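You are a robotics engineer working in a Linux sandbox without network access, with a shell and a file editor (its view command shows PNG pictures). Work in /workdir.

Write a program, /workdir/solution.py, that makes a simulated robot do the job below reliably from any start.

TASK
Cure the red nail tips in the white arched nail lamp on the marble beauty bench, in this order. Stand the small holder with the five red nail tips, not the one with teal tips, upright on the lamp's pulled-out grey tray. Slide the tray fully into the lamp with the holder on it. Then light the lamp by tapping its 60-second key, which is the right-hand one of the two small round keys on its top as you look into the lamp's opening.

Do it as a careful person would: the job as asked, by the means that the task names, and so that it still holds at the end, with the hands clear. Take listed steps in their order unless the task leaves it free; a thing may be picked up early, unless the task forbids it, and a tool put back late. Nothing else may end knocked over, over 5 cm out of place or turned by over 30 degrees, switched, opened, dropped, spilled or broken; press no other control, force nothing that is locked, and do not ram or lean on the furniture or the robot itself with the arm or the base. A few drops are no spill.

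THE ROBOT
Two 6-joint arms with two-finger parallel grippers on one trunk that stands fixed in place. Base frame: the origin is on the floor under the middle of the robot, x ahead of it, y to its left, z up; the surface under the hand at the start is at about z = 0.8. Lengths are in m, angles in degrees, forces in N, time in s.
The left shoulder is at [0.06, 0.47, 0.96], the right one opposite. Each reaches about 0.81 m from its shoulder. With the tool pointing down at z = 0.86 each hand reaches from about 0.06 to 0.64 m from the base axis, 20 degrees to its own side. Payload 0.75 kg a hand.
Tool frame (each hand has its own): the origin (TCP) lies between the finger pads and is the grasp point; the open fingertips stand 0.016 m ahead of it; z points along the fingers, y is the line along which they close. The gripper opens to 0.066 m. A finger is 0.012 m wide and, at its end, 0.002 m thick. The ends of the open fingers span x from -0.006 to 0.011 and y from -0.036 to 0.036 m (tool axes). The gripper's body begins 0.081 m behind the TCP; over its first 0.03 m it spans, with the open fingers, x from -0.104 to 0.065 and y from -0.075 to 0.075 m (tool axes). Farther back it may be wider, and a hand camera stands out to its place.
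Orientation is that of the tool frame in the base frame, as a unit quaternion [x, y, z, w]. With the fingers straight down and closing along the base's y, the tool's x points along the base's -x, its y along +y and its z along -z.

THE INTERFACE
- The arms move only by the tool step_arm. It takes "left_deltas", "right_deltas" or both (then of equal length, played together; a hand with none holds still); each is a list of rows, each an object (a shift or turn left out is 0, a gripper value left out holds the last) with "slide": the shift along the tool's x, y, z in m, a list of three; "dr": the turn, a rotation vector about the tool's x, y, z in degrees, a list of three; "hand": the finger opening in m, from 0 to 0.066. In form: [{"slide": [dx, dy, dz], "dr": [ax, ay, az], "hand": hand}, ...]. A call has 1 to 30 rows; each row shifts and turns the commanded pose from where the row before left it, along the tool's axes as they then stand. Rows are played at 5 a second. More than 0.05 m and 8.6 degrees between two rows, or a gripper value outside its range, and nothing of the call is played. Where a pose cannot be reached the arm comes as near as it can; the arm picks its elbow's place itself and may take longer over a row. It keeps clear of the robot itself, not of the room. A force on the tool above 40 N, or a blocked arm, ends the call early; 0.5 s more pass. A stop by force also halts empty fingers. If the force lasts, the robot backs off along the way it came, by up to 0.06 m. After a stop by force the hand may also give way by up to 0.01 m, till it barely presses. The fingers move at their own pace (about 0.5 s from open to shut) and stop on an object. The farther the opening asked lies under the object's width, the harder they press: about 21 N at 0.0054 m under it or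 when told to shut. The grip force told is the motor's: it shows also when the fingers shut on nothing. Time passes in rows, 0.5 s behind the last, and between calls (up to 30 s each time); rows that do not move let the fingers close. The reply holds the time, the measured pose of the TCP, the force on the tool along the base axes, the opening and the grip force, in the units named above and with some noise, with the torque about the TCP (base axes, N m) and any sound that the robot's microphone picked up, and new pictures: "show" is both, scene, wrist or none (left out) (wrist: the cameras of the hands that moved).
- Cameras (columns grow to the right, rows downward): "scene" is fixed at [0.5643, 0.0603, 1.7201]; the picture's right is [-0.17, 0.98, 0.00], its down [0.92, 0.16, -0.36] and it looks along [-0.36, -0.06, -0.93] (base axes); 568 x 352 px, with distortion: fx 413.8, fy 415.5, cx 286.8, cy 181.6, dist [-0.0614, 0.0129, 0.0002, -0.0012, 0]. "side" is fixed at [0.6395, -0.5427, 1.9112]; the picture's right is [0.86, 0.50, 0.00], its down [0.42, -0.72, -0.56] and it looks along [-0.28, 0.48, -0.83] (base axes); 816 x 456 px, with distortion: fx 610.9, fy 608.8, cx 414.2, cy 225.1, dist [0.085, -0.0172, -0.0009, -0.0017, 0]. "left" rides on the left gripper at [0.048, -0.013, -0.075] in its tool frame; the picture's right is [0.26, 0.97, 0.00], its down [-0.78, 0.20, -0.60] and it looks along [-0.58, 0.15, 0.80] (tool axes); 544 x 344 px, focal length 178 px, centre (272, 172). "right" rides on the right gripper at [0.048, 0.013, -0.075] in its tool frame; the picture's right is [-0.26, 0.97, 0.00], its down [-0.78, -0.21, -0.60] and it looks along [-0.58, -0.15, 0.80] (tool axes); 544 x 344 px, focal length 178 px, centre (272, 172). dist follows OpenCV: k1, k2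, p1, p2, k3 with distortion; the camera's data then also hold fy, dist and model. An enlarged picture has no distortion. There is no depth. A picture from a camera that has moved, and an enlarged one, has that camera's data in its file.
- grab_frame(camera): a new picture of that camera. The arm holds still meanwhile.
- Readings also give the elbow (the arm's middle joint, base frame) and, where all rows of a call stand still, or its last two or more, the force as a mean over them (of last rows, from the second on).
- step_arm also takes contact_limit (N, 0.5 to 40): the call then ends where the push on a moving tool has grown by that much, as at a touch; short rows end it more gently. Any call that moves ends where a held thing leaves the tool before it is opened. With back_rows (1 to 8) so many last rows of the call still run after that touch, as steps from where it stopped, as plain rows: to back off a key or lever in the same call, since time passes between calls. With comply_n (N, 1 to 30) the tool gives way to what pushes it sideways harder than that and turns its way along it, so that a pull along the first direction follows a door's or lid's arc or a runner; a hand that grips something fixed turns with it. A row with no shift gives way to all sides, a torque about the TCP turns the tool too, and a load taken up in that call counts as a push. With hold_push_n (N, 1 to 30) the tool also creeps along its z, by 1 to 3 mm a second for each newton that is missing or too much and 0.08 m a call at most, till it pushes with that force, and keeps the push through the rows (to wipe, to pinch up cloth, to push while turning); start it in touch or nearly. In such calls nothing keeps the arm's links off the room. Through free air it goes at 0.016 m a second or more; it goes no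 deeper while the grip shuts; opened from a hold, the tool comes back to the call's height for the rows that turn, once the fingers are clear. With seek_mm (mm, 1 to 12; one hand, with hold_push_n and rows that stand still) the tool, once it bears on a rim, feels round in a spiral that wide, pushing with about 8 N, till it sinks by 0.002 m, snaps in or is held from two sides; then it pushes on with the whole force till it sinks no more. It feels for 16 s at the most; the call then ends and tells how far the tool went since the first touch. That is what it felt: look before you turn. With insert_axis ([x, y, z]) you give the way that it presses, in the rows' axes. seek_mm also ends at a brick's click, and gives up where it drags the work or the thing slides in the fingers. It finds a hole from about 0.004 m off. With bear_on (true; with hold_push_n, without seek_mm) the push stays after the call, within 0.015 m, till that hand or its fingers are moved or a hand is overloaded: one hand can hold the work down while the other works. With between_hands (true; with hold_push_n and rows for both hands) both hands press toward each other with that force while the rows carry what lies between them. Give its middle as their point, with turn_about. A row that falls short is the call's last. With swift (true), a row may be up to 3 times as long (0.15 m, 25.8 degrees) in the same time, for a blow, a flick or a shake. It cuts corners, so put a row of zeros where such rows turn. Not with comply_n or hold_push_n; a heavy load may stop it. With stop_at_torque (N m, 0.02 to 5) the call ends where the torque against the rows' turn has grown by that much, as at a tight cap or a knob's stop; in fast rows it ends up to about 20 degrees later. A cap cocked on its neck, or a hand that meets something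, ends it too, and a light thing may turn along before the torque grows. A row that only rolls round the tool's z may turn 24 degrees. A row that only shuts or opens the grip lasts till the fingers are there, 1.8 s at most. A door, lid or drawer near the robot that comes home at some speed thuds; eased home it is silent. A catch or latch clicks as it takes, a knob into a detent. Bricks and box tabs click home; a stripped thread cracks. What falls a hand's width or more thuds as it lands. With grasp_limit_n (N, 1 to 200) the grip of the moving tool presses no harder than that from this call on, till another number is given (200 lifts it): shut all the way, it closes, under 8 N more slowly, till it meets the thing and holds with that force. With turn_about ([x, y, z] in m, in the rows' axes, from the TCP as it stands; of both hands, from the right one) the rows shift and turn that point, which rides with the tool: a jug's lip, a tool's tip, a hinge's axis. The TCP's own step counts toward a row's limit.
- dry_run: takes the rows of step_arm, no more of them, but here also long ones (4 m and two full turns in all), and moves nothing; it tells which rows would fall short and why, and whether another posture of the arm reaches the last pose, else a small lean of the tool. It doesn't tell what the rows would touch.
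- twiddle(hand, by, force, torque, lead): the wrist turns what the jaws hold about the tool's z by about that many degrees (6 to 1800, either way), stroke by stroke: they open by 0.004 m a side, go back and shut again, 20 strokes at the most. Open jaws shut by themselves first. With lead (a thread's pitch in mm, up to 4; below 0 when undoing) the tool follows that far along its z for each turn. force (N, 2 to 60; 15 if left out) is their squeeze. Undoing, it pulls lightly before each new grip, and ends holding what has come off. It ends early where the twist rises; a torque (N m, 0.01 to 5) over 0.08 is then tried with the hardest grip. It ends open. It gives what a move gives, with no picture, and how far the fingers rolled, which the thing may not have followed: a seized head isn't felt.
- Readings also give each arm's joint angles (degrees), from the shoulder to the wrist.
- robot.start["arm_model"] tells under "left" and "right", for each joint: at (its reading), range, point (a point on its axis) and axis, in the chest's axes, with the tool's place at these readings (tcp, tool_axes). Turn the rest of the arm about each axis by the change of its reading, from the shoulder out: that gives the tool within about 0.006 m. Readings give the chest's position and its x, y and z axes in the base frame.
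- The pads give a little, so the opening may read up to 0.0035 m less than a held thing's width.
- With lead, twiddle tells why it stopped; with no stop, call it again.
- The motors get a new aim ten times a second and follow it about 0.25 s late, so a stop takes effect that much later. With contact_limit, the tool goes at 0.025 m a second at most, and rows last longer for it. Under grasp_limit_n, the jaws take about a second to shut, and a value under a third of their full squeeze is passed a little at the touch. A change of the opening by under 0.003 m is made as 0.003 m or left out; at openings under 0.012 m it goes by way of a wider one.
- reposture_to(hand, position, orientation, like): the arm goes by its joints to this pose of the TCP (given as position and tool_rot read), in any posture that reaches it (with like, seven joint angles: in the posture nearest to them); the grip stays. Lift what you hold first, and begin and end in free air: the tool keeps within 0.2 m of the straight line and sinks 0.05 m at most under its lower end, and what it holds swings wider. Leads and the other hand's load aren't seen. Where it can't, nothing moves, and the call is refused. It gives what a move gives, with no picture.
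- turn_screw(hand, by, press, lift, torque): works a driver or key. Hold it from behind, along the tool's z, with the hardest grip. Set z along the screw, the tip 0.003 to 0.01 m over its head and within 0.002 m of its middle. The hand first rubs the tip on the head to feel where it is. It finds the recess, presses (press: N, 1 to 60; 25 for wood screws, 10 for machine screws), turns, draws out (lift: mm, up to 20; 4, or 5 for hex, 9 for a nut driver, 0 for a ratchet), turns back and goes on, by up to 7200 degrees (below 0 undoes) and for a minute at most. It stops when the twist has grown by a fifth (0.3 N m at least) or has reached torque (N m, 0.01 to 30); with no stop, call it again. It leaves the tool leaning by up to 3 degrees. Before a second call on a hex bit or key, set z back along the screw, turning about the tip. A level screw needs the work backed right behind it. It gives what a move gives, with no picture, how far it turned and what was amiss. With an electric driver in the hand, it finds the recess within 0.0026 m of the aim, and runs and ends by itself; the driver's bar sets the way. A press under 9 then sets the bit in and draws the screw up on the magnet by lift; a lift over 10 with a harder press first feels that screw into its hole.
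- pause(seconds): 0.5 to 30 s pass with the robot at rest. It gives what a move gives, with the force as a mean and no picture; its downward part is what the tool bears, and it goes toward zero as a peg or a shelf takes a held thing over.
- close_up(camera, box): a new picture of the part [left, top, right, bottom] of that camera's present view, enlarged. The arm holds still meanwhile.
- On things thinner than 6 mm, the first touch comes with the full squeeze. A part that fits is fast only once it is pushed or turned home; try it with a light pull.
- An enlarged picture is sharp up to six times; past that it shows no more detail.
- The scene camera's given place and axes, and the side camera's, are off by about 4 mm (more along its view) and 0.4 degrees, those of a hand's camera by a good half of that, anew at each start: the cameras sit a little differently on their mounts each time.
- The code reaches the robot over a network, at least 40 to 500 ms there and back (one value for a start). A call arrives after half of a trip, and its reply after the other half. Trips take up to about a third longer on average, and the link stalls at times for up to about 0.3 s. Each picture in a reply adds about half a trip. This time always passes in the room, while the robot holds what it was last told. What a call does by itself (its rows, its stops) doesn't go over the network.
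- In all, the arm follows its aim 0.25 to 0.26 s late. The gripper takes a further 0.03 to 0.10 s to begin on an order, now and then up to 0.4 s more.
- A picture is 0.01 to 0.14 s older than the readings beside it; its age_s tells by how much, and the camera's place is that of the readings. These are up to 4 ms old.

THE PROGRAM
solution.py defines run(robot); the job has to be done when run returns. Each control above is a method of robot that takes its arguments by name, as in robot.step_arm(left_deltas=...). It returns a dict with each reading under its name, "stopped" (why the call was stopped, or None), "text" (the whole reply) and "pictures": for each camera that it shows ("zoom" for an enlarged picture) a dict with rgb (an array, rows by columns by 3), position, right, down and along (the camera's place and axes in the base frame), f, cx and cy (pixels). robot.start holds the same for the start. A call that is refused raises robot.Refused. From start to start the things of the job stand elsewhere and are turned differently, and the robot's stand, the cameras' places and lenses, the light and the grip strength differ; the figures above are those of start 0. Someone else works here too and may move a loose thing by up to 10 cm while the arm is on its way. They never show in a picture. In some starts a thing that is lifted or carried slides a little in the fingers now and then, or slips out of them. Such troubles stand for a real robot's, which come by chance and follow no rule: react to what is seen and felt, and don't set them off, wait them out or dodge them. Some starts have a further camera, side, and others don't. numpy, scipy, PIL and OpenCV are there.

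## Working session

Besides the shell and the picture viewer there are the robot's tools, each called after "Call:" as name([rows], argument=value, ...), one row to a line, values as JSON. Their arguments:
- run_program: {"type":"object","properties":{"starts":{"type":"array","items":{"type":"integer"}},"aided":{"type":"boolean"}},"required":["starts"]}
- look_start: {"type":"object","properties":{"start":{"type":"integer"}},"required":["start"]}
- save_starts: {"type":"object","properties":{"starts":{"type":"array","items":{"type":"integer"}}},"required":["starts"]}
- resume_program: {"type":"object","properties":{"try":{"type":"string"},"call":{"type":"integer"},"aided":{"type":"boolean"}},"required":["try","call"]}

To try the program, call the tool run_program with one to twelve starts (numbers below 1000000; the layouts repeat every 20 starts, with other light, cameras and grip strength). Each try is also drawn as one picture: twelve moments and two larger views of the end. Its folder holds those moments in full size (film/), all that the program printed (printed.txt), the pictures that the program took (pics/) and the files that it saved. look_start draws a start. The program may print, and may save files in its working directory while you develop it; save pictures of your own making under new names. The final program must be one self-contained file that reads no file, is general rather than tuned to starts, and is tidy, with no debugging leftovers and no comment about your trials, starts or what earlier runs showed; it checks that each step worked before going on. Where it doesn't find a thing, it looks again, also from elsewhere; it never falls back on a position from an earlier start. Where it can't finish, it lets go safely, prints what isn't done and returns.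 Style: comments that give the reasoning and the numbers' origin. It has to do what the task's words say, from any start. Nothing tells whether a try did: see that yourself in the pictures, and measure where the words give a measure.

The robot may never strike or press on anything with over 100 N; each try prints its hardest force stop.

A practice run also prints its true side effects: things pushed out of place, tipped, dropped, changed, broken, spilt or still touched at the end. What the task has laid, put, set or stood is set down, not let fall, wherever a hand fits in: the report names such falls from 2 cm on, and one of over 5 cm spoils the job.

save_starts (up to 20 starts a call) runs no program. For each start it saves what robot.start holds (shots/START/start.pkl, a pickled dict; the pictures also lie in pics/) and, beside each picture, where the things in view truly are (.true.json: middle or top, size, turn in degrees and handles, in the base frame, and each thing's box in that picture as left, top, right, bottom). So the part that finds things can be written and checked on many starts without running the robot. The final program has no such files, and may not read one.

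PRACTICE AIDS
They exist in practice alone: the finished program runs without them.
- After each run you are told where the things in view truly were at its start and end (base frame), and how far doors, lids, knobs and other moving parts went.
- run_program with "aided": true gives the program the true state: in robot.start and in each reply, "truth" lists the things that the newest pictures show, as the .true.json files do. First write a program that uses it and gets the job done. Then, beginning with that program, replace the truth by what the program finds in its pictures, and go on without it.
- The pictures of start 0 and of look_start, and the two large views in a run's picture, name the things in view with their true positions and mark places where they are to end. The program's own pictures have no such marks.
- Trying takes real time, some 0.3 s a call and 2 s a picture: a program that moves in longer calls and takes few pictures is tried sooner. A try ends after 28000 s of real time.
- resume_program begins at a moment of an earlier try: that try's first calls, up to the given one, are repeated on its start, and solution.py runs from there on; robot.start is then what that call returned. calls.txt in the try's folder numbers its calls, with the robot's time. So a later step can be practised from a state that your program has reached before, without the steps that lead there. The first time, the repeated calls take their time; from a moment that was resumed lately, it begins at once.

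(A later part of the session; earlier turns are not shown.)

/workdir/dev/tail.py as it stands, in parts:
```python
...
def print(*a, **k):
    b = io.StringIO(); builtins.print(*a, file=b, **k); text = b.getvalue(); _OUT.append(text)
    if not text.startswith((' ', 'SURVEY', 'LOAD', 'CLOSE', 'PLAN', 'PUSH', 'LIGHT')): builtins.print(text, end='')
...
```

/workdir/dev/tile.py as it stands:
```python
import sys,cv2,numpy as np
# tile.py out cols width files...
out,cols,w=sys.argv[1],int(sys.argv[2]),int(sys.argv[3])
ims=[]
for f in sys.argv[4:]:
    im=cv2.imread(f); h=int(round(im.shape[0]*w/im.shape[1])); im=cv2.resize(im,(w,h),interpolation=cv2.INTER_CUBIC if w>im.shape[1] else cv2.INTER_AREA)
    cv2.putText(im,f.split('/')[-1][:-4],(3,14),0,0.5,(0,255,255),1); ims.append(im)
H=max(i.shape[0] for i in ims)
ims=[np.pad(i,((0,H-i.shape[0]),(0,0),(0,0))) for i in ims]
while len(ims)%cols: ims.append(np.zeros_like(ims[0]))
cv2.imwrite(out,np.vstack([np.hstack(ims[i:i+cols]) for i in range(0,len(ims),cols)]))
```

```bash
cd /workdir && sed -n 584,960p solution.py
```

```text
    def move(self, *goals, step=0.02, pushing=False, **options):
        """Go straight through true poses, each joint's order leading it against its friction.

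        What the lead is off by just now is carried into the move, so that short moves correct
        it.  It is mostly chance and fades within 2 degrees of a joint's turn; but while the
        tool is pushing, its running mean is the load, which is kept till the push ends."""
        known, start = self.order is not None, self.joints
        backward = self.backward.copy()
        order = self.order if known else start
        extra = order - start - self.lead(start, backward)
        if pushing:
            self.load = (self.load + extra) / 2
        extra = (extra - self.load) * known
        self.load = self.load * (known and pushing)
        joints, turning_point, last = start, start, self.tool
        poses = [self.forward(order)[0]]
        for goal in goals:
            for point in line(last, goal, step):
                before, joints = joints, self.joints_for(point, joints)
                if joints is None or np.abs(joints - before).max() > 30 * DEG:
                    raise Trouble(f"the {self.name} arm cannot reach")
                # A joint counts as reversed once it is 0.12 degrees back from its farthest.
                gained = (joints - turning_point) * (1 - 2 * backward)
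                reverses = gained < -0.12 * DEG
                turning_point = np.where((gained > 0) | reverses, joints, turning_point)
                backward = np.where(reverses, 1 - backward, backward)
                extra = extra * ~reverses * np.exp(-np.abs(joints - before) / (2 * DEG))
                order = joints + self.lead(joints, backward) + self.load + extra
                poses.append(self.forward(order)[0])
            last = goal
        self.backward = backward
        if not self.play(self.rows(poses), **options):
            return False
        if not known:
            self.jump(order)
        elif not pushing:
            turned = (self.joints - start) * (1 - 2 * backward) > 1 * DEG
            error = (order - self.joints - self.lead(joints, backward)) / self.lead_scale(joints)
            self.leads[backward, range(6)] += 0.25 * turned * error
        self.order = order
        return True

    def go(self, *goals, **options):
        if not self.move(*goals, **options):
            raise Trouble(f"the {self.name} arm was stopped ({self.reply['stopped']})")

    def miss(self, goal):
        """From where the fingertips are to where they should be."""
        return apply(goal, FINGERTIP) - apply(self.tool, FINGERTIP)

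    def settle(self, goal, across, upward=0.003, **options):
        """Go to a pose and correct till the fingertips are near enough, four times at most.

        Friction leaves up to 5 mm.  A hand that is held up by more has met something, and
        correcting would only press on it."""
        for _ in range(4):
            self.go(goal, **options)
            miss = self.miss(goal)
            if miss[2] < -0.007:
                raise Trouble(f"something is under the {self.name} hand")
            if norm(miss[:2]) < across and abs(miss[2]) < upward:
                break

    def grip(self, opening):
        self.play([{"hand": opening}, {}, {}])

    def park(self):
        """Draw the hand in, high beside its own shoulder, out of the fixed cameras' way."""
        if self.parked:
            return
        if self.tool[2, 3] < BENCH + 0.16:
            self.go(self.within_reach(raised(self.tool, BENCH + 0.19 - self.tool[2, 3])))
        self.jump(self.joints_for(hand_pose((0.2, 0.35 * self.side, BENCH + 0.27), 0, 0)))
        self.parked = True

    # ---- the hand's camera

    @property
    def camera(self):
        return self.tool @ self.mount

    def look(self):
        view = View(self.robot.grab_frame(camera=self.name)["pictures"][self.name])
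        # The camera's place is told by the newest readings; the arm may have crept since a move.
        joints = self.inverse(view.pose @ inv(self.told_mount), self.joints)
        self.joints = self.joints if joints is None else joints
        return self.without_fingers(view)

    def without_fingers(self, view):
        view.hide(apply(inv(self.mount), finger(side, self.opening)) for side in (-1, 1))
        return view

    def find_mount(self, views):
        """Shift the camera on the hand till the open fingers' edges are where it sees them."""
        (tip, left, right, thick), (back, far_left, far_right, far_thick) = FINGER[:2]
        to_camera, points, normals = inv(self.mount), [], []
        for side in (-1, 1):
            ends = np.array([(far_right, far_thick, back), (right, thick, tip), (right, 0, tip),
                             (left, 0, tip), (far_left, 0, back)])
            ends = apply(to_camera, (ends + (0, self.opening / 2, 0)) * (1, side, 1))
            for first, second in (ends[0:2], ends[2:4], ends[3:5]):
                along = views[0].project(second) - views[0].project(first)
                points += list(np.linspace(first, second, 12)[1:-1])
                normals += [side * np.array([-along[1], along[0]]) / norm(along)] * 10
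        slopes = [np.gradient(view.light)[::-1] for view in views]

        def sharpness(shift_mm):
            at = views[0].project(points - 0.001 * shift_mm[..., None, :])
            total = 0
            for slope in slopes:
                rise = sum(map_coordinates(part, [at[..., 1], at[..., 0]], order=1) * normal
                           for part, normal in zip(slope, np.transpose(normals)))
                total = total + np.sqrt(np.maximum(rise, 0) + 0.001).mean(axis=-1)
            return total

        grid = np.array(list(product(np.arange(-9.0, 10), repeat=3)))
        rough = grid[sharpness(grid).argmax()]
        fine = minimize(lambda shift: -sharpness(shift), rough, method="Nelder-Mead", options={
            "initial_simplex": rough + 0.5 * np.eye(4, 3), "xatol": 0.03}).x
        self.mount = self.mount @ pose(0.001 * fine)

    def learn(self, view, joints, lamp, tray, roam):
        """Improve the calibration by a view of the lamp and its tray; False if it won't fit."""
        values, doubt = self.calibration.copy(), CALIBRATION_DOUBT.copy()
        values[REST], doubt[LASTING, LASTING] = 0, self.doubt[LASTING, LASTING]

        def place(values):
            to_camera = inv(self.true_pose(joints, values) @ self.mount)
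            return to_camera @ lamp, to_camera @ tray

        fit = view.fit([PARTS["lamp"], PARTS["tray"]], place, values, doubt, roam)
        if not trusted(fit, 0.6):  # the holder may hide a part of the tray's lip
            return False
        self.calibration[LASTING], self.doubt = fit.values[LASTING], fit.covariance
        return True




# --------------------------------------------------------------------------- the job

# The fingertips take the holder's 9 mm high base from just above the bench.  It is carried
# with its underside 13 mm over the other holder's tips, and no higher, in case it slips.
GRIP_HEIGHT = 0.002
CARRY_HEIGHT = 0.040
# Where the holder is to stand: a little ahead of the middle of the tray (x = -0.105), which
# keeps the gripper's body off the lamp's face.
STAND_X = -0.117
# Up to this slide the tray is still out: the arch hides nothing that stands on it.
STILL_OUT = 0.02
# The hand that steadies the lamp presses till it reads this.  Some 6 N of it are the joints'
# friction; the rest about trebles the lamp's own hold on the bench and adds the fingertip's.
HOLD_FORCE = 22
FIXED_CAMERAS = ("scene", "side")
# A thing's doubt along its own axes and about them: seen from afar, seen from the hand, when
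# it leans on something, and in the hand while it sits fast or after it has slid.
ROUGH_DOUBT = [0.006, 0.006, 0.003, 2 * DEG, 2 * DEG, 6 * DEG]
CLOSE_DOUBT = [0.008, 0.008, 0.004, 1 * DEG, 3 * DEG, 5 * DEG]
LEANING_DOUBT = [0.008, 0.008, 0.010, 12 * DEG, 12 * DEG, 6 * DEG]
HELD_DOUBTS = ([0.005, 0.001, 0.004, 1.5 * DEG, 8 * DEG, 1.5 * DEG],
               [0.015, 0.001, 0.008, 1.5 * DEG, 15 * DEG, 1.5 * DEG])
# The match that will do where a pose is known closely beforehand.  From near by, the far tips
# merge and lit digits wash out the display's edge, so that a right fit may match only 0.6.
FAIR = 0.5
# From these the lamp is seen with the wrist turned three ways, which tells its offsets
# apart: fingertips in the lamp's axes, heading and tilt, for the left arm.
CALIBRATION_VIEWS = [((-0.23, 0.00, 0.15), -5, 8), ((-0.19, 0.05, 0.12), -40, 15),
                     ((-0.13, 0.07, 0.12), -85, 15)]

Transfer = namedtuple("Transfer", "cost arm grasp opening goal")
Push = namedtuple("Push", "cost arm y tilts helper hold")


def cheapest(plans, complaint):
    best = min(plans, key=lambda plan: plan.cost, default=None)
    if best is None or np.isinf(best.cost):
        raise Trouble(complaint)
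    return best


def crowding(room, enough):
    """The cost of having only so much room; none if it is enough, infinite at a touch."""
    return np.inf if room <= 0 else 6 * max(0, 1 - room / enough) ** 2


def apart(first, second):
    return norm((first - second)[:3, 3])


def upright(thing, place):
    """A thing's pose without its lean, with its top where it is."""
    top = np.array([0, 0, EXTENT[thing][:, 2].max()])
    return pose(apply(place, top) - top, (0, 0, heading_of(place)))


def stood(thing, place, camera, height):
    """A thing's pose moved to a height, with its top kept on the same line of sight."""
    top, eye = apply(place, (0, 0, EXTENT[thing][:, 2].max())), camera[:3, 3]
    return pose((top - eye) * (height - place[2, 3]) / (top - eye)[2]) @ place


def changed_area(before, after):
    """How many pixels differ between two enlarged pictures of the display.

    They are first laid over each other, as the arm creeps by up to 30 of these pixels.  A
    stroke is some 10 pixels wide; the erosion removes grain and what misfit is left."""
    before = before[30:-30, 30:-30]
    misfit = cv2.matchTemplate(after, before, cv2.TM_SQDIFF)
    top, left = np.unravel_index(misfit.argmin(), misfit.shape)
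    after = after[top:top + before.shape[0], left:left + before.shape[1]]
    return cv2.erode((np.abs(after - before) > 0.5).astype(np.uint8), np.ones((4, 4))).sum()


class Job:
    def __init__(self, robot):
        self.robot = robot
        self.arms = [Arm(robot, "left"), Arm(robot, "right")]
        self.lamp = self.red = self.teal = None
        self.slide = 0.0  # how far the tray is in
        self.carrier = self.grasp = None  # the arm that has the holder, and how
        self.loaded = self.lit = False
        self.pushes = self.taps = 0

    @property
    def tray(self):
        return self.lamp @ pose((self.slide, 0, 0))

    @property
    def closed(self):
        """The pictures tell the slide to a millimetre or two.  What is still wanting after the
        tray has twice been pressed home is their error, up to 5 mm."""
        return self.slide > TRAVEL - (0.002 if self.pushes < 2 else 0.005)

    # ---- finding things from afar

    def park(self):
        for arm in self.arms:
            arm.park()

    def fixed_views(self):
        for name in FIXED_CAMERAS:
            if name in self.robot.start["pictures"]:
                view = View(self.robot.grab_frame(camera=name)["pictures"][name])
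                yield name, view, view.pose

    def all_views(self):
        """Views of the cleared bench: the fixed cameras' first, then the hands' from above."""
        self.park()
        yield from self.fixed_views()
        for arm in self.arms:
            arm.grip(WIDE)
            for y in (0.15, 0.0):
                arm.go(arm.within_reach(hand_pose((0.33, y * arm.side, BENCH + 0.2), 0, 0)))
                yield arm.name, arm.look(), arm.camera
            arm.park()

    def close_up(self, name, view, camera, points):
        """An enlarged view of the part of a picture that holds the points."""
        at = view.project(apply(inv(camera), points))
        low = np.clip(at.min(axis=0) - 12, 0, view.size - 24)
        high = np.clip(at.max(axis=0) + 12, low + 24, view.size)
        reply = self.robot.close_up(camera=name, box=[int(edge) for edge in (*low, *high)])
        zoom = View(reply["pictures"]["zoom"])
        zoom.hide(view.screens)
        return zoom

    def over_tray(self, holder):
        return clearance([apply(holder, (0, 0, 0)) * (1, 1, 0) + (0, 0, BENCH + FLOOR / 2)],
                         [(self.tray, PLATE_BLOCK)]) < 0

    def edges(self, holder=None):
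        """The low things of the job, but for the tray's floor if this holder stands over it."""
        things = [(self.tray, LIP_BLOCK), (self.tray, KNOB_BLOCK)]
        if holder is None or not self.over_tray(holder):
            things.append((self.tray, PLATE_BLOCK))
        return things + ([] if self.teal is None else [(self.teal, HOLDER_BLOCK)])

    def standing(self, thing, place, camera):
        """From afar, a thing's height is better told by what it stands on than by its size."""
        place = stood(thing, upright(thing, place), camera, BENCH + FLOOR)
        on_tray = thing != "lamp" and self.over_tray(place)
        return place if on_tray else stood(thing, place, camera, BENCH)

    def leaning(self, holder, camera):
        """A holder that has fallen on an edge lies at the lowest place where it is in nothing."""
        for height in BENCH + np.arange(0, 0.04, 0.001):
            holder = stood("red", holder, camera, height)
            base = apply(holder, HOLDER_BASE)
            if base[:, 2].min() > BENCH and clearance(base, self.edges()) > 0:
                break
        return holder

    def find(self, thing, name, view, camera):
        """Try the likely places in a view, each in an enlarged picture.  Gives a pose or None."""
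        # The tips are not quite in the middle, so it matters which way round a holder is.
        turns = (0,) if thing == "lamp" else (0, np.pi)
        for guess in view.search(camera, thing):
            guess = self.standing(thing, guess, camera)
            zoom = self.close_up(name, view, camera, apply(guess, EXTENT[thing]))
            found, fit = max((zoom.fit_thing(camera, thing, guess @ pose(turn=(0, 0, turn)),
                                             ROUGH_DOUBT, 20) for turn in turns),
                             key=lambda result: result[1].matched)
            place = self.standing(thing, found, camera)
            # The tips tell a lean only to some degrees, and a hand's camera adds its own error.
            # So it is believed only from a fixed camera, and with an edge there to lean on.
            if (thing == "red" and name in FIXED_CAMERAS and lean_of(found) > 3.5 * DEG
                    and clearance(apply(place, HOLDER_BASE), self.edges(place)) < 0.012):
                found, fit = zoom.fit_thing(camera, thing, found, LEANING_DOUBT)
                place = self.leaning(found, camera)
            if trusted(fit):
                return place
        return None

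    def look_for(self, thing, views):
        """A thing's pose by the first of the views that shows it, or None."""
        for view in views:
            place = self.find(thing, *view)
            if place is not None:
                return place
        return None

    def find_lamp(self, name, view, camera):
        """Find the lamp and, in the same view so that its errors cancel, the tray's slide."""
        lamp = self.find("lamp", name, view, camera)
        if lamp is None:
            return False
        trays = line(lamp @ pose((-0.002, 0, 0)), lamp @ pose((TRAVEL, 0, 0)), 0.002)
        zoom = self.close_up(name, view, camera,
                             np.vstack([apply(tray, EXTENT["tray"]) for tray in trays]))
        zoom.hide([apply(inv(camera) @ lamp, corners(LAMP_BLOCK))])
        guess = max(trays, key=lambda tray: zoom.cover("tray", inv(camera) @ tray))
        tray, fit = zoom.fit_thing(camera, "tray", guess, [0.002, 0.002, 0.0003, 0.1 * DEG,
                                                           0.1 * DEG, 1 * DEG])
        if not trusted(fit, 0.45):  # a holder that lies on the lip hides up to half of it
            return False
        self.lamp, self.slide = lamp, (inv(lamp) @ tray)[0, 3]
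        return True

    def survey(self):
        """Find everything anew, since anything may have been moved, and see how the job stands."""
        if not any(self.find_lamp(*view) for view in self.all_views()):
            raise Trouble("the lamp is not found")
        self.teal = self.look_for("teal", self.all_views())
        # The arch hides the red holder wholly or partly; then it need only not be seen elsewhere.
        hidden = self.loaded and self.slide > STILL_OUT
        self.red = self.look_for("red", self.fixed_views() if hidden else self.all_views())
        self.park()
        if self.red is not None:
            self.loaded = self.over_tray(self.red) if hidden else self.stands_on_tray(self.red)
        elif not hidden:
            raise Trouble("the holder with the red tips is not found")

    def stands_on_tray(self, holder):
        """Whether a holder is on the tray and clear of the lip and of the arch's sides.

        With one side on the lip it would lean by 15 degrees.  A corner may jut over the tray's
        inner end: the lamp's back wall brushes it home."""
        foot = apply(inv(self.tray) @ holder, corners(HOLDER_BLOCK))
        (front, side, _), slack = PLATE_BLOCK[0], 0.002
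        return (self.over_tray(holder) and lean_of(holder) < 11 * DEG
                and foot[:, 0].min() > front - slack and np.abs(foot[:, 1]).max() < slack - side)

    # ---- looking closely

    def calibrate(self, arm):
        if arm.calibrated:
            return
        arm.calibration, arm.doubt = np.zeros(18), CALIBRATION_DOUBT.copy()
        arm.grip(WIDE)
        looks = []
        for (x, y, z), heading, tilt in CALIBRATION_VIEWS:
            arm.go(arm.within_reach(
                self.lamp @ hand_pose((x, y * arm.side, z), heading * arm.side, tilt)))
            looks.append((arm.look(), arm.joints))
        arm.find_mount([view for view, _ in looks])
        good = 0
        for view, joints in looks:
```

```bash
cd /workdir && sed -n 960,1325p solution.py
```

```text
        for view, joints in looks:
            # 6 degrees and a centimetre are up to 45 pixels, till one view has been fitted.
            good += arm.learn(arm.without_fingers(view), joints, self.lamp, self.tray,
                              roam=12 if good else 45)
        if good < 2:
            raise Trouble(f"the {arm.name} hand's camera does not recognise the lamp")
        arm.calibrated = True

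    def sight_holder(self, arm, least=GOOD):
        """Take the red holder's pose as the hand sees it, if it is about where it was."""
        view = arm.look()
        leans = lean_of(self.red) > 3.5 * DEG
        for doubt in (LEANING_DOUBT,) if leans else (CLOSE_DOUBT, LEANING_DOUBT):
            found, fit = view.fit_thing(arm.camera, "red", self.red, doubt, 25)
            if trusted(fit, least) and apart(found, self.red) < 0.015:
                self.red = found
                return
        raise Trouble("the holder is not where it was")

    def sight_lamp(self, arm):
        """Take the lamp's pose as the hand sees it, between the open fingers."""
        def place(values):
            lamp = inv(arm.camera) @ self.lamp @ nudge(values)
            return lamp, lamp @ pose((self.slide, 0, 0))

        arm.grip(WIDE)
        view = arm.look()
        doubt = spread(0.004, 0.004, 0.002, 0.2 * DEG, 0.2 * DEG, 1.5 * DEG)
        things = ("lamp",) if self.closed else ("lamp", "tray")
        fit = view.fit([PARTS[thing] for thing in things], place, np.zeros(6), doubt, 10)
        if not trusted(fit, FAIR):
            raise Trouble("the lamp is not where it was")
        self.lamp = self.lamp @ nudge(fit.values)
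        return view

    # ---- step 1: the holder onto the tray

    def lifting(self, holder):
        """A holder's poses when it is lifted, and when it is then drawn back from the lamp."""
        lifted = raised(holder, BENCH + CARRY_HEIGHT - holder[2, 3])
        back = min(0, STAND_X - (inv(self.lamp) @ holder)[0, 3])
        return lifted, pose(back * self.lamp[:3, 0]) @ lifted

    def plan_transfer(self):
        """Choose the arm, the grasp (in the holder's axes) and the holder's place on the tray.

        The fingers close across the holder.  They may tilt along it, which the arm needs to
        reach the tray; it ends across the tray, where it has the most room."""
        obstacles, plans = self.edges(self.red) + [(self.lamp, LAMP_BLOCK)], []
        load = lattice(HOLDER_BLOCK, 0.012)
        for arm, flip, tilt in product(self.arms, (0, 180), (0, 10, 20, 28, 36)):
            grasps = []
            for along, opening in product((0, -0.012, 0.012, -0.024, 0.024), (0.05, 0.044, 0.04)):
                height = GRIP_HEIGHT + HALF_TIP * np.sin(tilt * DEG)
                grasp = hand_pose((along, 0, height), flip, tilt)
                room = min(clearance(apply(self.red @ grasp, hand_points(opening)), obstacles),
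                           (opening - HOLDER_WIDTH) / 2)
                # The middle is best.  But tall things stand in a row with the lamp, so a holder
                # that is back among them is taken nearer its front end.
                deep = max(0, (inv(self.lamp) @ self.red @ grasp)[0, 3] - STAND_X)
                grasps.append((crowding(room, 0.009) + 2500 * along ** 2 + 120 * deep,
                               grasp, opening))
            cost, grasp, opening = min(grasps, key=lambda option: option[0])
            pick = self.red @ grasp
            cost += tilt / 30 + arm.strain(pick) + arm.strain(raised(pick, 0.05))
            if np.isinf(cost):
                continue
            moving = np.vstack([hand_points(0.046), apply(inv(grasp), load)])
            for skew in (0, 15):
                heading = (skew - 90) * arm.side - flip
                goal = self.lamp @ pose((STAND_X, 0.004 * arm.side, FLOOR), (0, 0, heading * DEG))
                place = goal @ grasp
                above = raised(place, CARRY_HEIGHT - FLOOR)
                way = line(self.lifting(self.red)[1] @ grasp, above, 0.03, 15 * DEG)
                room = min(clearance(apply(point, moving), obstacles) for point in way)
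                room = min(room, clearance(apply(place, GRIPPER_BODY), obstacles))
                total = cost + skew / 40 + 2 * arm.strain(above) + crowding(room, 0.014)
                plans.append(Transfer(total, arm, grasp, opening, goal))
        return cheapest(plans, "no arm can take the holder to the tray")

    def pick_up(self, plan):
        arm = plan.arm

        def short_by(distance):
            return self.red @ plan.grasp @ pose((0, 0, -distance))

        arm.grip(plan.opening)
        # Come in along the fingers: the holder stays in view, and they sweep no new room.
        far = short_by(0.085)
        arm.go(raised(far, max(0, arm.tool[2, 3] - far[2, 3])), far)
        for distance in (0.065, 0.042):
            arm.go(short_by(distance))
            self.sight_holder(arm)
        arm.settle(short_by(0.034), across=0.002)
        arm.settle(short_by(0.012), across=0.002, step=0.005)
        self.sight_holder(arm, FAIR)
        if norm(arm.miss(short_by(0.012))) > 0.007:
            raise Trouble("the holder has shifted")
        arm.go(short_by(0.003), step=0.004)
        arm.settle(short_by(0), across=0.0025, upward=0.0012, step=0.004)
        arm.grip(0.0)
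        self.carrier, self.grasp = arm, inv(self.red) @ arm.tool
        if not self.holds():
            self.carrier = None
            arm.grip(plan.opening)
            raise Trouble("the fingers have not got the holder")

    def holds(self):
        """The pads give, so the opening may read 3.5 mm less than the holder's width."""
        return HOLDER_WIDTH - 0.006 < self.carrier.opening < HOLDER_WIDTH + 0.004

    def sight_grasp(self):
        """See how the holder sits in the hand."""
        arm, view = self.carrier, self.carrier.look()
        guess = arm.tool @ inv(self.grasp)
        holder, fit = max((view.fit_thing(arm.camera, "red", guess, doubt, roam)
                           for doubt, roam in zip(HELD_DOUBTS, (0, 40))),
                          key=lambda result: result[1].matched)
        if trusted(fit, FAIR):
            self.grasp = inv(holder) @ arm.tool

    def set_down(self, goal):
        """Carry the holder to a place, stand it there and draw the fingers back.

        It may slide in the fingers at any time, so each stretch is aimed by a new look."""
        arm = self.carrier
        self.sight_grasp()
        arm.go(*(holder @ self.grasp for holder in self.lifting(arm.tool @ inv(self.grasp))),
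               step=0.01)
        # Aimed 3 mm too deep at last, the soft arm puts it down with a few newtons.
        for height, step in ((BENCH + CARRY_HEIGHT - goal[2, 3], 0.015), (0.014, 0.006),
                             (0.004, 0.004), (-0.003, 0.003)):
            if not self.holds():
                raise Trouble("the holder has slipped out")
            self.sight_grasp()
            arm.go(raised(goal, height) @ self.grasp, step=step)
        self.carrier = None
        arm.grip(0.048)
        arm.go(arm.tool @ pose((0, 0, -0.05)), step=0.01)

    def load_tray(self):
        if self.slide > STILL_OUT:
            raise Trouble("the tray is in without the holder")
        plan = self.plan_transfer()
        self.calibrate(plan.arm)
        self.pick_up(plan)
        self.set_down(plan.goal)

    def put_back(self):
        """If a step broke off with the holder in the hand, stand it where it was taken from."""
        if self.carrier is not None:
            self.carrier.note(self.robot.pause(seconds=0.5))
            if self.holds():
                self.set_down(self.red)
            self.carrier = None

    # ---- step 2: the tray into the lamp

    def touch_pose(self, arm, spot, swing=0):
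        """The effort and the pose that put the shut fingers' lowest corner on a spot of the top.

        They point away from the shoulder, as steeply as the arm's reach allows; a swing takes
        the wrist round to the arm's own side."""
        outward = spot - apply(inv(self.lamp), arm.pivots[0])
        heading = np.arctan2(outward[1], outward[0]) / DEG - swing * arm.side
        options = []
        for tilt in (25, 32, 39, 46):
            tool = self.lamp @ hand_pose(spot, heading, tilt) @ pose((-HALF_TIP, 0, 0))
            options.append((tilt / 40 + 2 * arm.strain(raised(tool, 0.03)), tool))
        return min(options, key=lambda option: option[0])

    def push_pose(self, arm, y, slide, tilt):
        """Shut fingers against the lip's face, as low as they go without rubbing the bench."""
        tip = (LIP_BLOCK[0][0] + slide - HALF_TIP * np.cos(tilt * DEG), y,
               0.003 + HALF_TIP * np.sin(tilt * DEG))
        return self.lamp @ hand_pose(tip, -20 * arm.side, tilt)

    def plan_push(self):
        """Choose which arm pushes, its spot on the lip and its tilts at the start and the end.

        The tray may be stiffer than the light lamp's hold on the bench, so the other arm
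        steadies the lamp."""
        others = [(self.lamp, LAMP_BLOCK)]
        others += [] if self.teal is None else [(self.teal, HOLDER_BLOCK)]
        hand, plans = hand_points(0), []
        for arm, helper in (self.arms, self.arms[::-1]):
            holds = [self.touch_pose(helper, ROOF * (1, helper.side, 1), swing)
                     for swing in (0, 15, 30)]
            for y, first, last in product((0.024, 0.036, 0.05, 0.064), (15, 28), (32, 42)):
                first = np.interp(self.slide, (0, TRAVEL), (first, last))
                start = self.push_pose(arm, y * arm.side, self.slide - 0.008, first)
                end = self.push_pose(arm, y * arm.side, TRAVEL, last)
                room = min(clearance(apply(point, hand), others)
                           for point in [start] + line(start, end))
                room = min(room, clearance(apply(start, hand), [(self.tray, KNOB_BLOCK)]))
                # Far from the middle, the push would turn the lamp.
                cost = arm.strain(start) + 2 * arm.strain(end) + crowding(room, 0.012) + 20 * y
                for effort, hold in holds:
                    gap = clearance(apply(end, hand), [(hold, block) for block in BODY_BLOCKS])
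                    plans.append(Push(cost + effort + crowding(gap, 0.05), arm, y * arm.side,
                                      (first, last), helper, hold))
        return cheapest(plans, "no arm can push the tray")

    def press(self, arm, spot, force):
        """Aim ever deeper under a spot, some 3 N a step, till the force is read."""
        for _ in range(16):
            arm.go(raised(spot, arm.tool[2, 3] - spot[2, 3] - 0.008), step=0.003, pushing=True)
            if arm.force[2] > force:
                return
            if arm.miss(spot)[2] > 0.01:
                break
        raise Trouble(f"the {arm.name} hand finds nothing to press on")

    def push_tray(self, plan):
        """Push in short stretches.  If the lamp gives way, it takes the helping hand along."""
        arm, helper, inward = plan.arm, plan.helper, self.lamp[:3, 0]
        held, begin = helper.tool, self.slide - 0.008
        reached, dragged, pressings = begin, 0, 0
        for _ in range(24):
            # Ease the tray over its last 8 mm, and press it home by aiming 4 mm beyond.
            easing = reached - dragged > TRAVEL - 0.012
            aim = dragged + (TRAVEL + 0.004 if easing else TRAVEL - 0.008)
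            aim = min(aim, reached + 0.018)
            goal = self.push_pose(arm, plan.y, aim, np.interp(aim, (begin, TRAVEL), plan.tilts))
            arm.go(goal, step=0.0005 if easing else 0.004, pushing=True)
            helper.note(arm.reply)
            reached, dragged = aim - arm.miss(goal) @ inward, -helper.miss(held) @ inward
            self.slide = np.clip(reached - dragged, self.slide, TRAVEL)
            pressings += self.slide > TRAVEL - 0.004
            if reached - dragged > TRAVEL + 0.002 or pressings == 2:
                return
            if arm.miss(goal)[2] < -0.008:
                raise Trouble("the fingers have slipped off the lip")
            if dragged > 0.015:
                raise Trouble("the lamp gives way")
        raise Trouble("the tray is stuck")

    def close_tray(self):
        plan = self.plan_push()
        arm, helper = plan.arm, plan.helper
        self.calibrate(helper)
        helper.park()
        self.calibrate(arm)
        arm.go(arm.within_reach(self.tray @ hand_pose((-0.21, 0, 0.125), -8 * arm.side, 15)))
        self.sight_lamp(arm)
        start = self.push_pose(arm, plan.y, self.slide - 0.008, plan.tilts[0])
        # A waiting arm creeps by some millimetres, so the pusher waits in the air, where it
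        # has the whole tray between its fingers for a last look before the arch hides it.
        watch = self.push_pose(arm, 0.024 * arm.side, self.slide - 0.008, plan.tilts[0])
        arm.go(raised(watch, 0.07), raised(watch, 0.045))

        helper.grip(0.0)
        helper.go(helper.within_reach(raised(plan.hold, 0.07)), raised(plan.hold, 0.03))
        helper.settle(raised(plan.hold, 0.012), across=0.003, upward=0.005, step=0.005)
        self.press(helper, plan.hold, HOLD_FORCE)

        if self.slide < STILL_OUT:
            red = self.look_for("red", chain([(arm.name, arm.look(), arm.camera)],
                                             self.fixed_views()))
            if red is None or not self.stands_on_tray(red):
                raise Trouble("the holder is no longer well on the tray")
        arm.grip(0.0)
        arm.settle(raised(start, 0.03), across=0.002)
        arm.go(raised(start, 0.006), step=0.005)
        arm.settle(start, across=0.003, upward=0.002, step=0.004)
        self.push_tray(plan)
        self.pushes += 1
        arm.go(raised(arm.tool @ pose((0, 0, -0.03)), 0.01))
        helper.go(raised(helper.tool, 0.03), step=0.01)

    # ---- step 3: the key

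    def views_into_lamp(self, arms):
        for arm in arms:
            self.calibrate(arm)
            arm.grip(WIDE)
            for y, z in ((0.0, 0.07), (0.02, 0.1)):
                arm.go(arm.within_reach(
                    self.lamp @ hand_pose((-0.1, y * arm.side, z), -8 * arm.side, 30)))
                yield arm.name, arm.look(), arm.camera
            arm.park()

    def counts_down(self, arm, view):
        """Whether the display's lettering changes within two seconds, as a running timer's does."""
        display = apply(self.lamp, corners(DISPLAY_BLOCK))
        before = self.close_up(arm.name, view, arm.camera, display).light
        self.robot.pause(seconds=2)
        after = self.close_up(arm.name, view, arm.camera, display).light
        return changed_area(before, after) > 20

    def tap(self, arm, key):
        """Press in small steps till the key clicks.

        The soft arm presses the harder the deeper it is aimed.  It starts 9 mm beyond the key's
        top at most, and goes deeper only after taps that did not light the lamp."""
        arm.grip(0.0)
        arm.go(raised(key, 0.02))
        arm.settle(raised(key, 0.01), across=0.002, upward=0.005, step=0.004)
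        way = -arm.miss(key)[2] + min(0.009 + 0.006 * self.taps, 0.021)
        self.taps += 1
        for _ in range(round(way / 0.003)):
            arm.go(raised(arm.tool, -0.003), step=0.002, pushing=True)
            if "click" in arm.reply["text"]:
                break
        arm.go(raised(key, 0.02))

    def light_lamp(self):
        arm, other = sorted(self.arms, key=lambda arm: self.touch_pose(arm, KEY_60)[0])
        if not self.taps:
            red = self.look_for("red", self.views_into_lamp((arm, other)))
            if red is None or not self.over_tray(red):
                raise Trouble("the holder is not seen in the lamp")
            other.park()
        outlook = self.touch_pose(arm, KEY_60)[1] @ pose((0, 0, -0.05))
        arm.go(raised(arm.tool, max(0, outlook[2, 3] - arm.tool[2, 3])),
               arm.within_reach(raised(outlook, 0.03)))
        for taps_left in (3, 2, 1, 0):
            arm.go(outlook)
            view = self.sight_lamp(arm)
            self.lit = self.taps > 0 and self.counts_down(arm, view)
            if self.lit:
                return
            if taps_left:
                self.tap(arm, self.touch_pose(arm, KEY_60)[1])
        raise Trouble("the lamp does not light")

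    # ---- the whole

    def next_step(self):
        self.put_back()
        self.survey()
        if not self.loaded:
            self.load_tray()
        elif not self.closed:
            self.close_tray()
        else:
            self.light_lamp()

    def undone(self):
        steps = {"the red tips are not on the tray": self.loaded,
                 "the tray is not fully in": self.closed, "the lamp is not lit": self.lit}
        return [step for step, done in steps.items() if not done]


def run(robot):
    job = Job(robot)
    # Three rounds do the job; the rest are for things that are moved or slip.
    for _ in range(10):
        try:
            job.next_step()
        except (Trouble, robot.Refused) as trouble:
            print(f"Looking again: {trouble}.")
        if job.lit:
            break
    for finish in (job.put_back, job.park):
        try:
            finish()
        except (Trouble, robot.Refused) as trouble:
            print(f"While clearing the hands: {trouble}.")
    if job.undone():
        print(f"Not done: {'; '.join(job.undone())}.")
```

```bash
cd /workdir && r=runs/019_start73109/pics; r2=runs/019_start125512/pics; r3=runs/019_start209917/pics; python3 dev/tile.py /tmp/shift.png 5 380 $r/052_zoom.png $r/066_right.png $r/072_left.png $r/090_left.png $r/091_zoom.png $r2/051_zoom.png $r2/065_right.png $r2/071_left.png $r2/089_left.png $r2/090_zoom.png $r3/053_zoom.png $r3/067_right.png $r3/071_right.png $r3/086_right.png $r3/087_zoom.png
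```

```text
(no output)
```

View /tmp/shift.png

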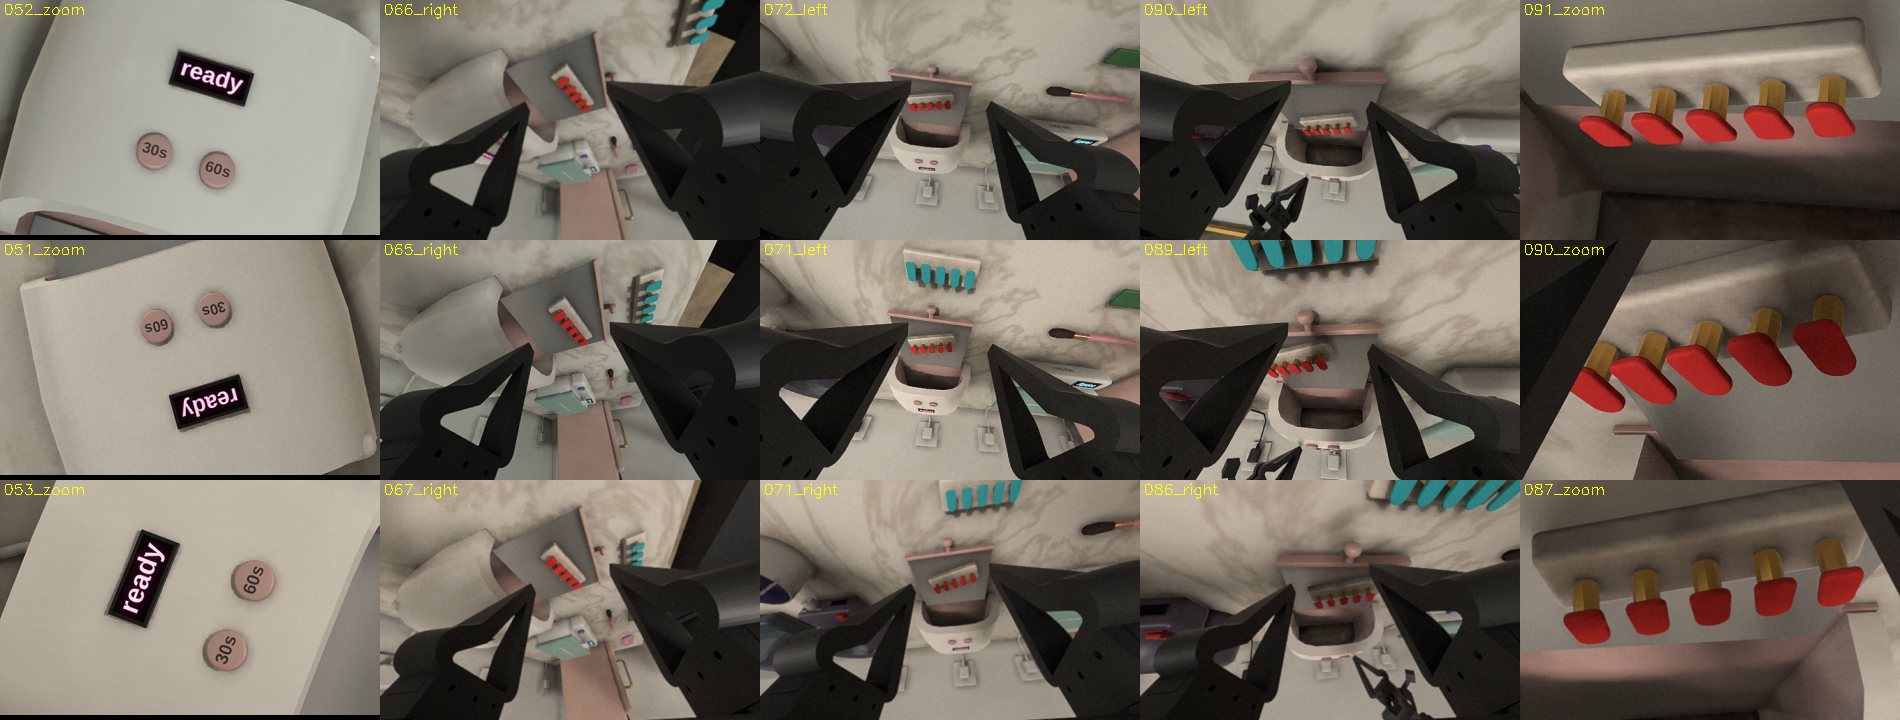

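```bash
cd /workdir && python3 - <<'E'
import re,ast
s=open('solution.py').read()
t=re.sub(r'\n{4,}','\n\n\n',s)
assert ast.dump(ast.parse(s))==ast.dump(ast.parse(t))
open('solution.py','w').write(t)
print(len(s.splitlines()),len(t.splitlines()))
E
cp solution.py dev/final_v2.py; md5sum solution.py; python3 -c "print([n%20 for n in (61401,152605,233347,347708,419990,505031,666653,720014,838395,951239)])"
```

```text
1320 1318
2ee5cdb2bca49ed10700e4f313bbe807  solution.py
[1, 5, 7, 8, 10, 11, 13, 14, 15, 19]
```

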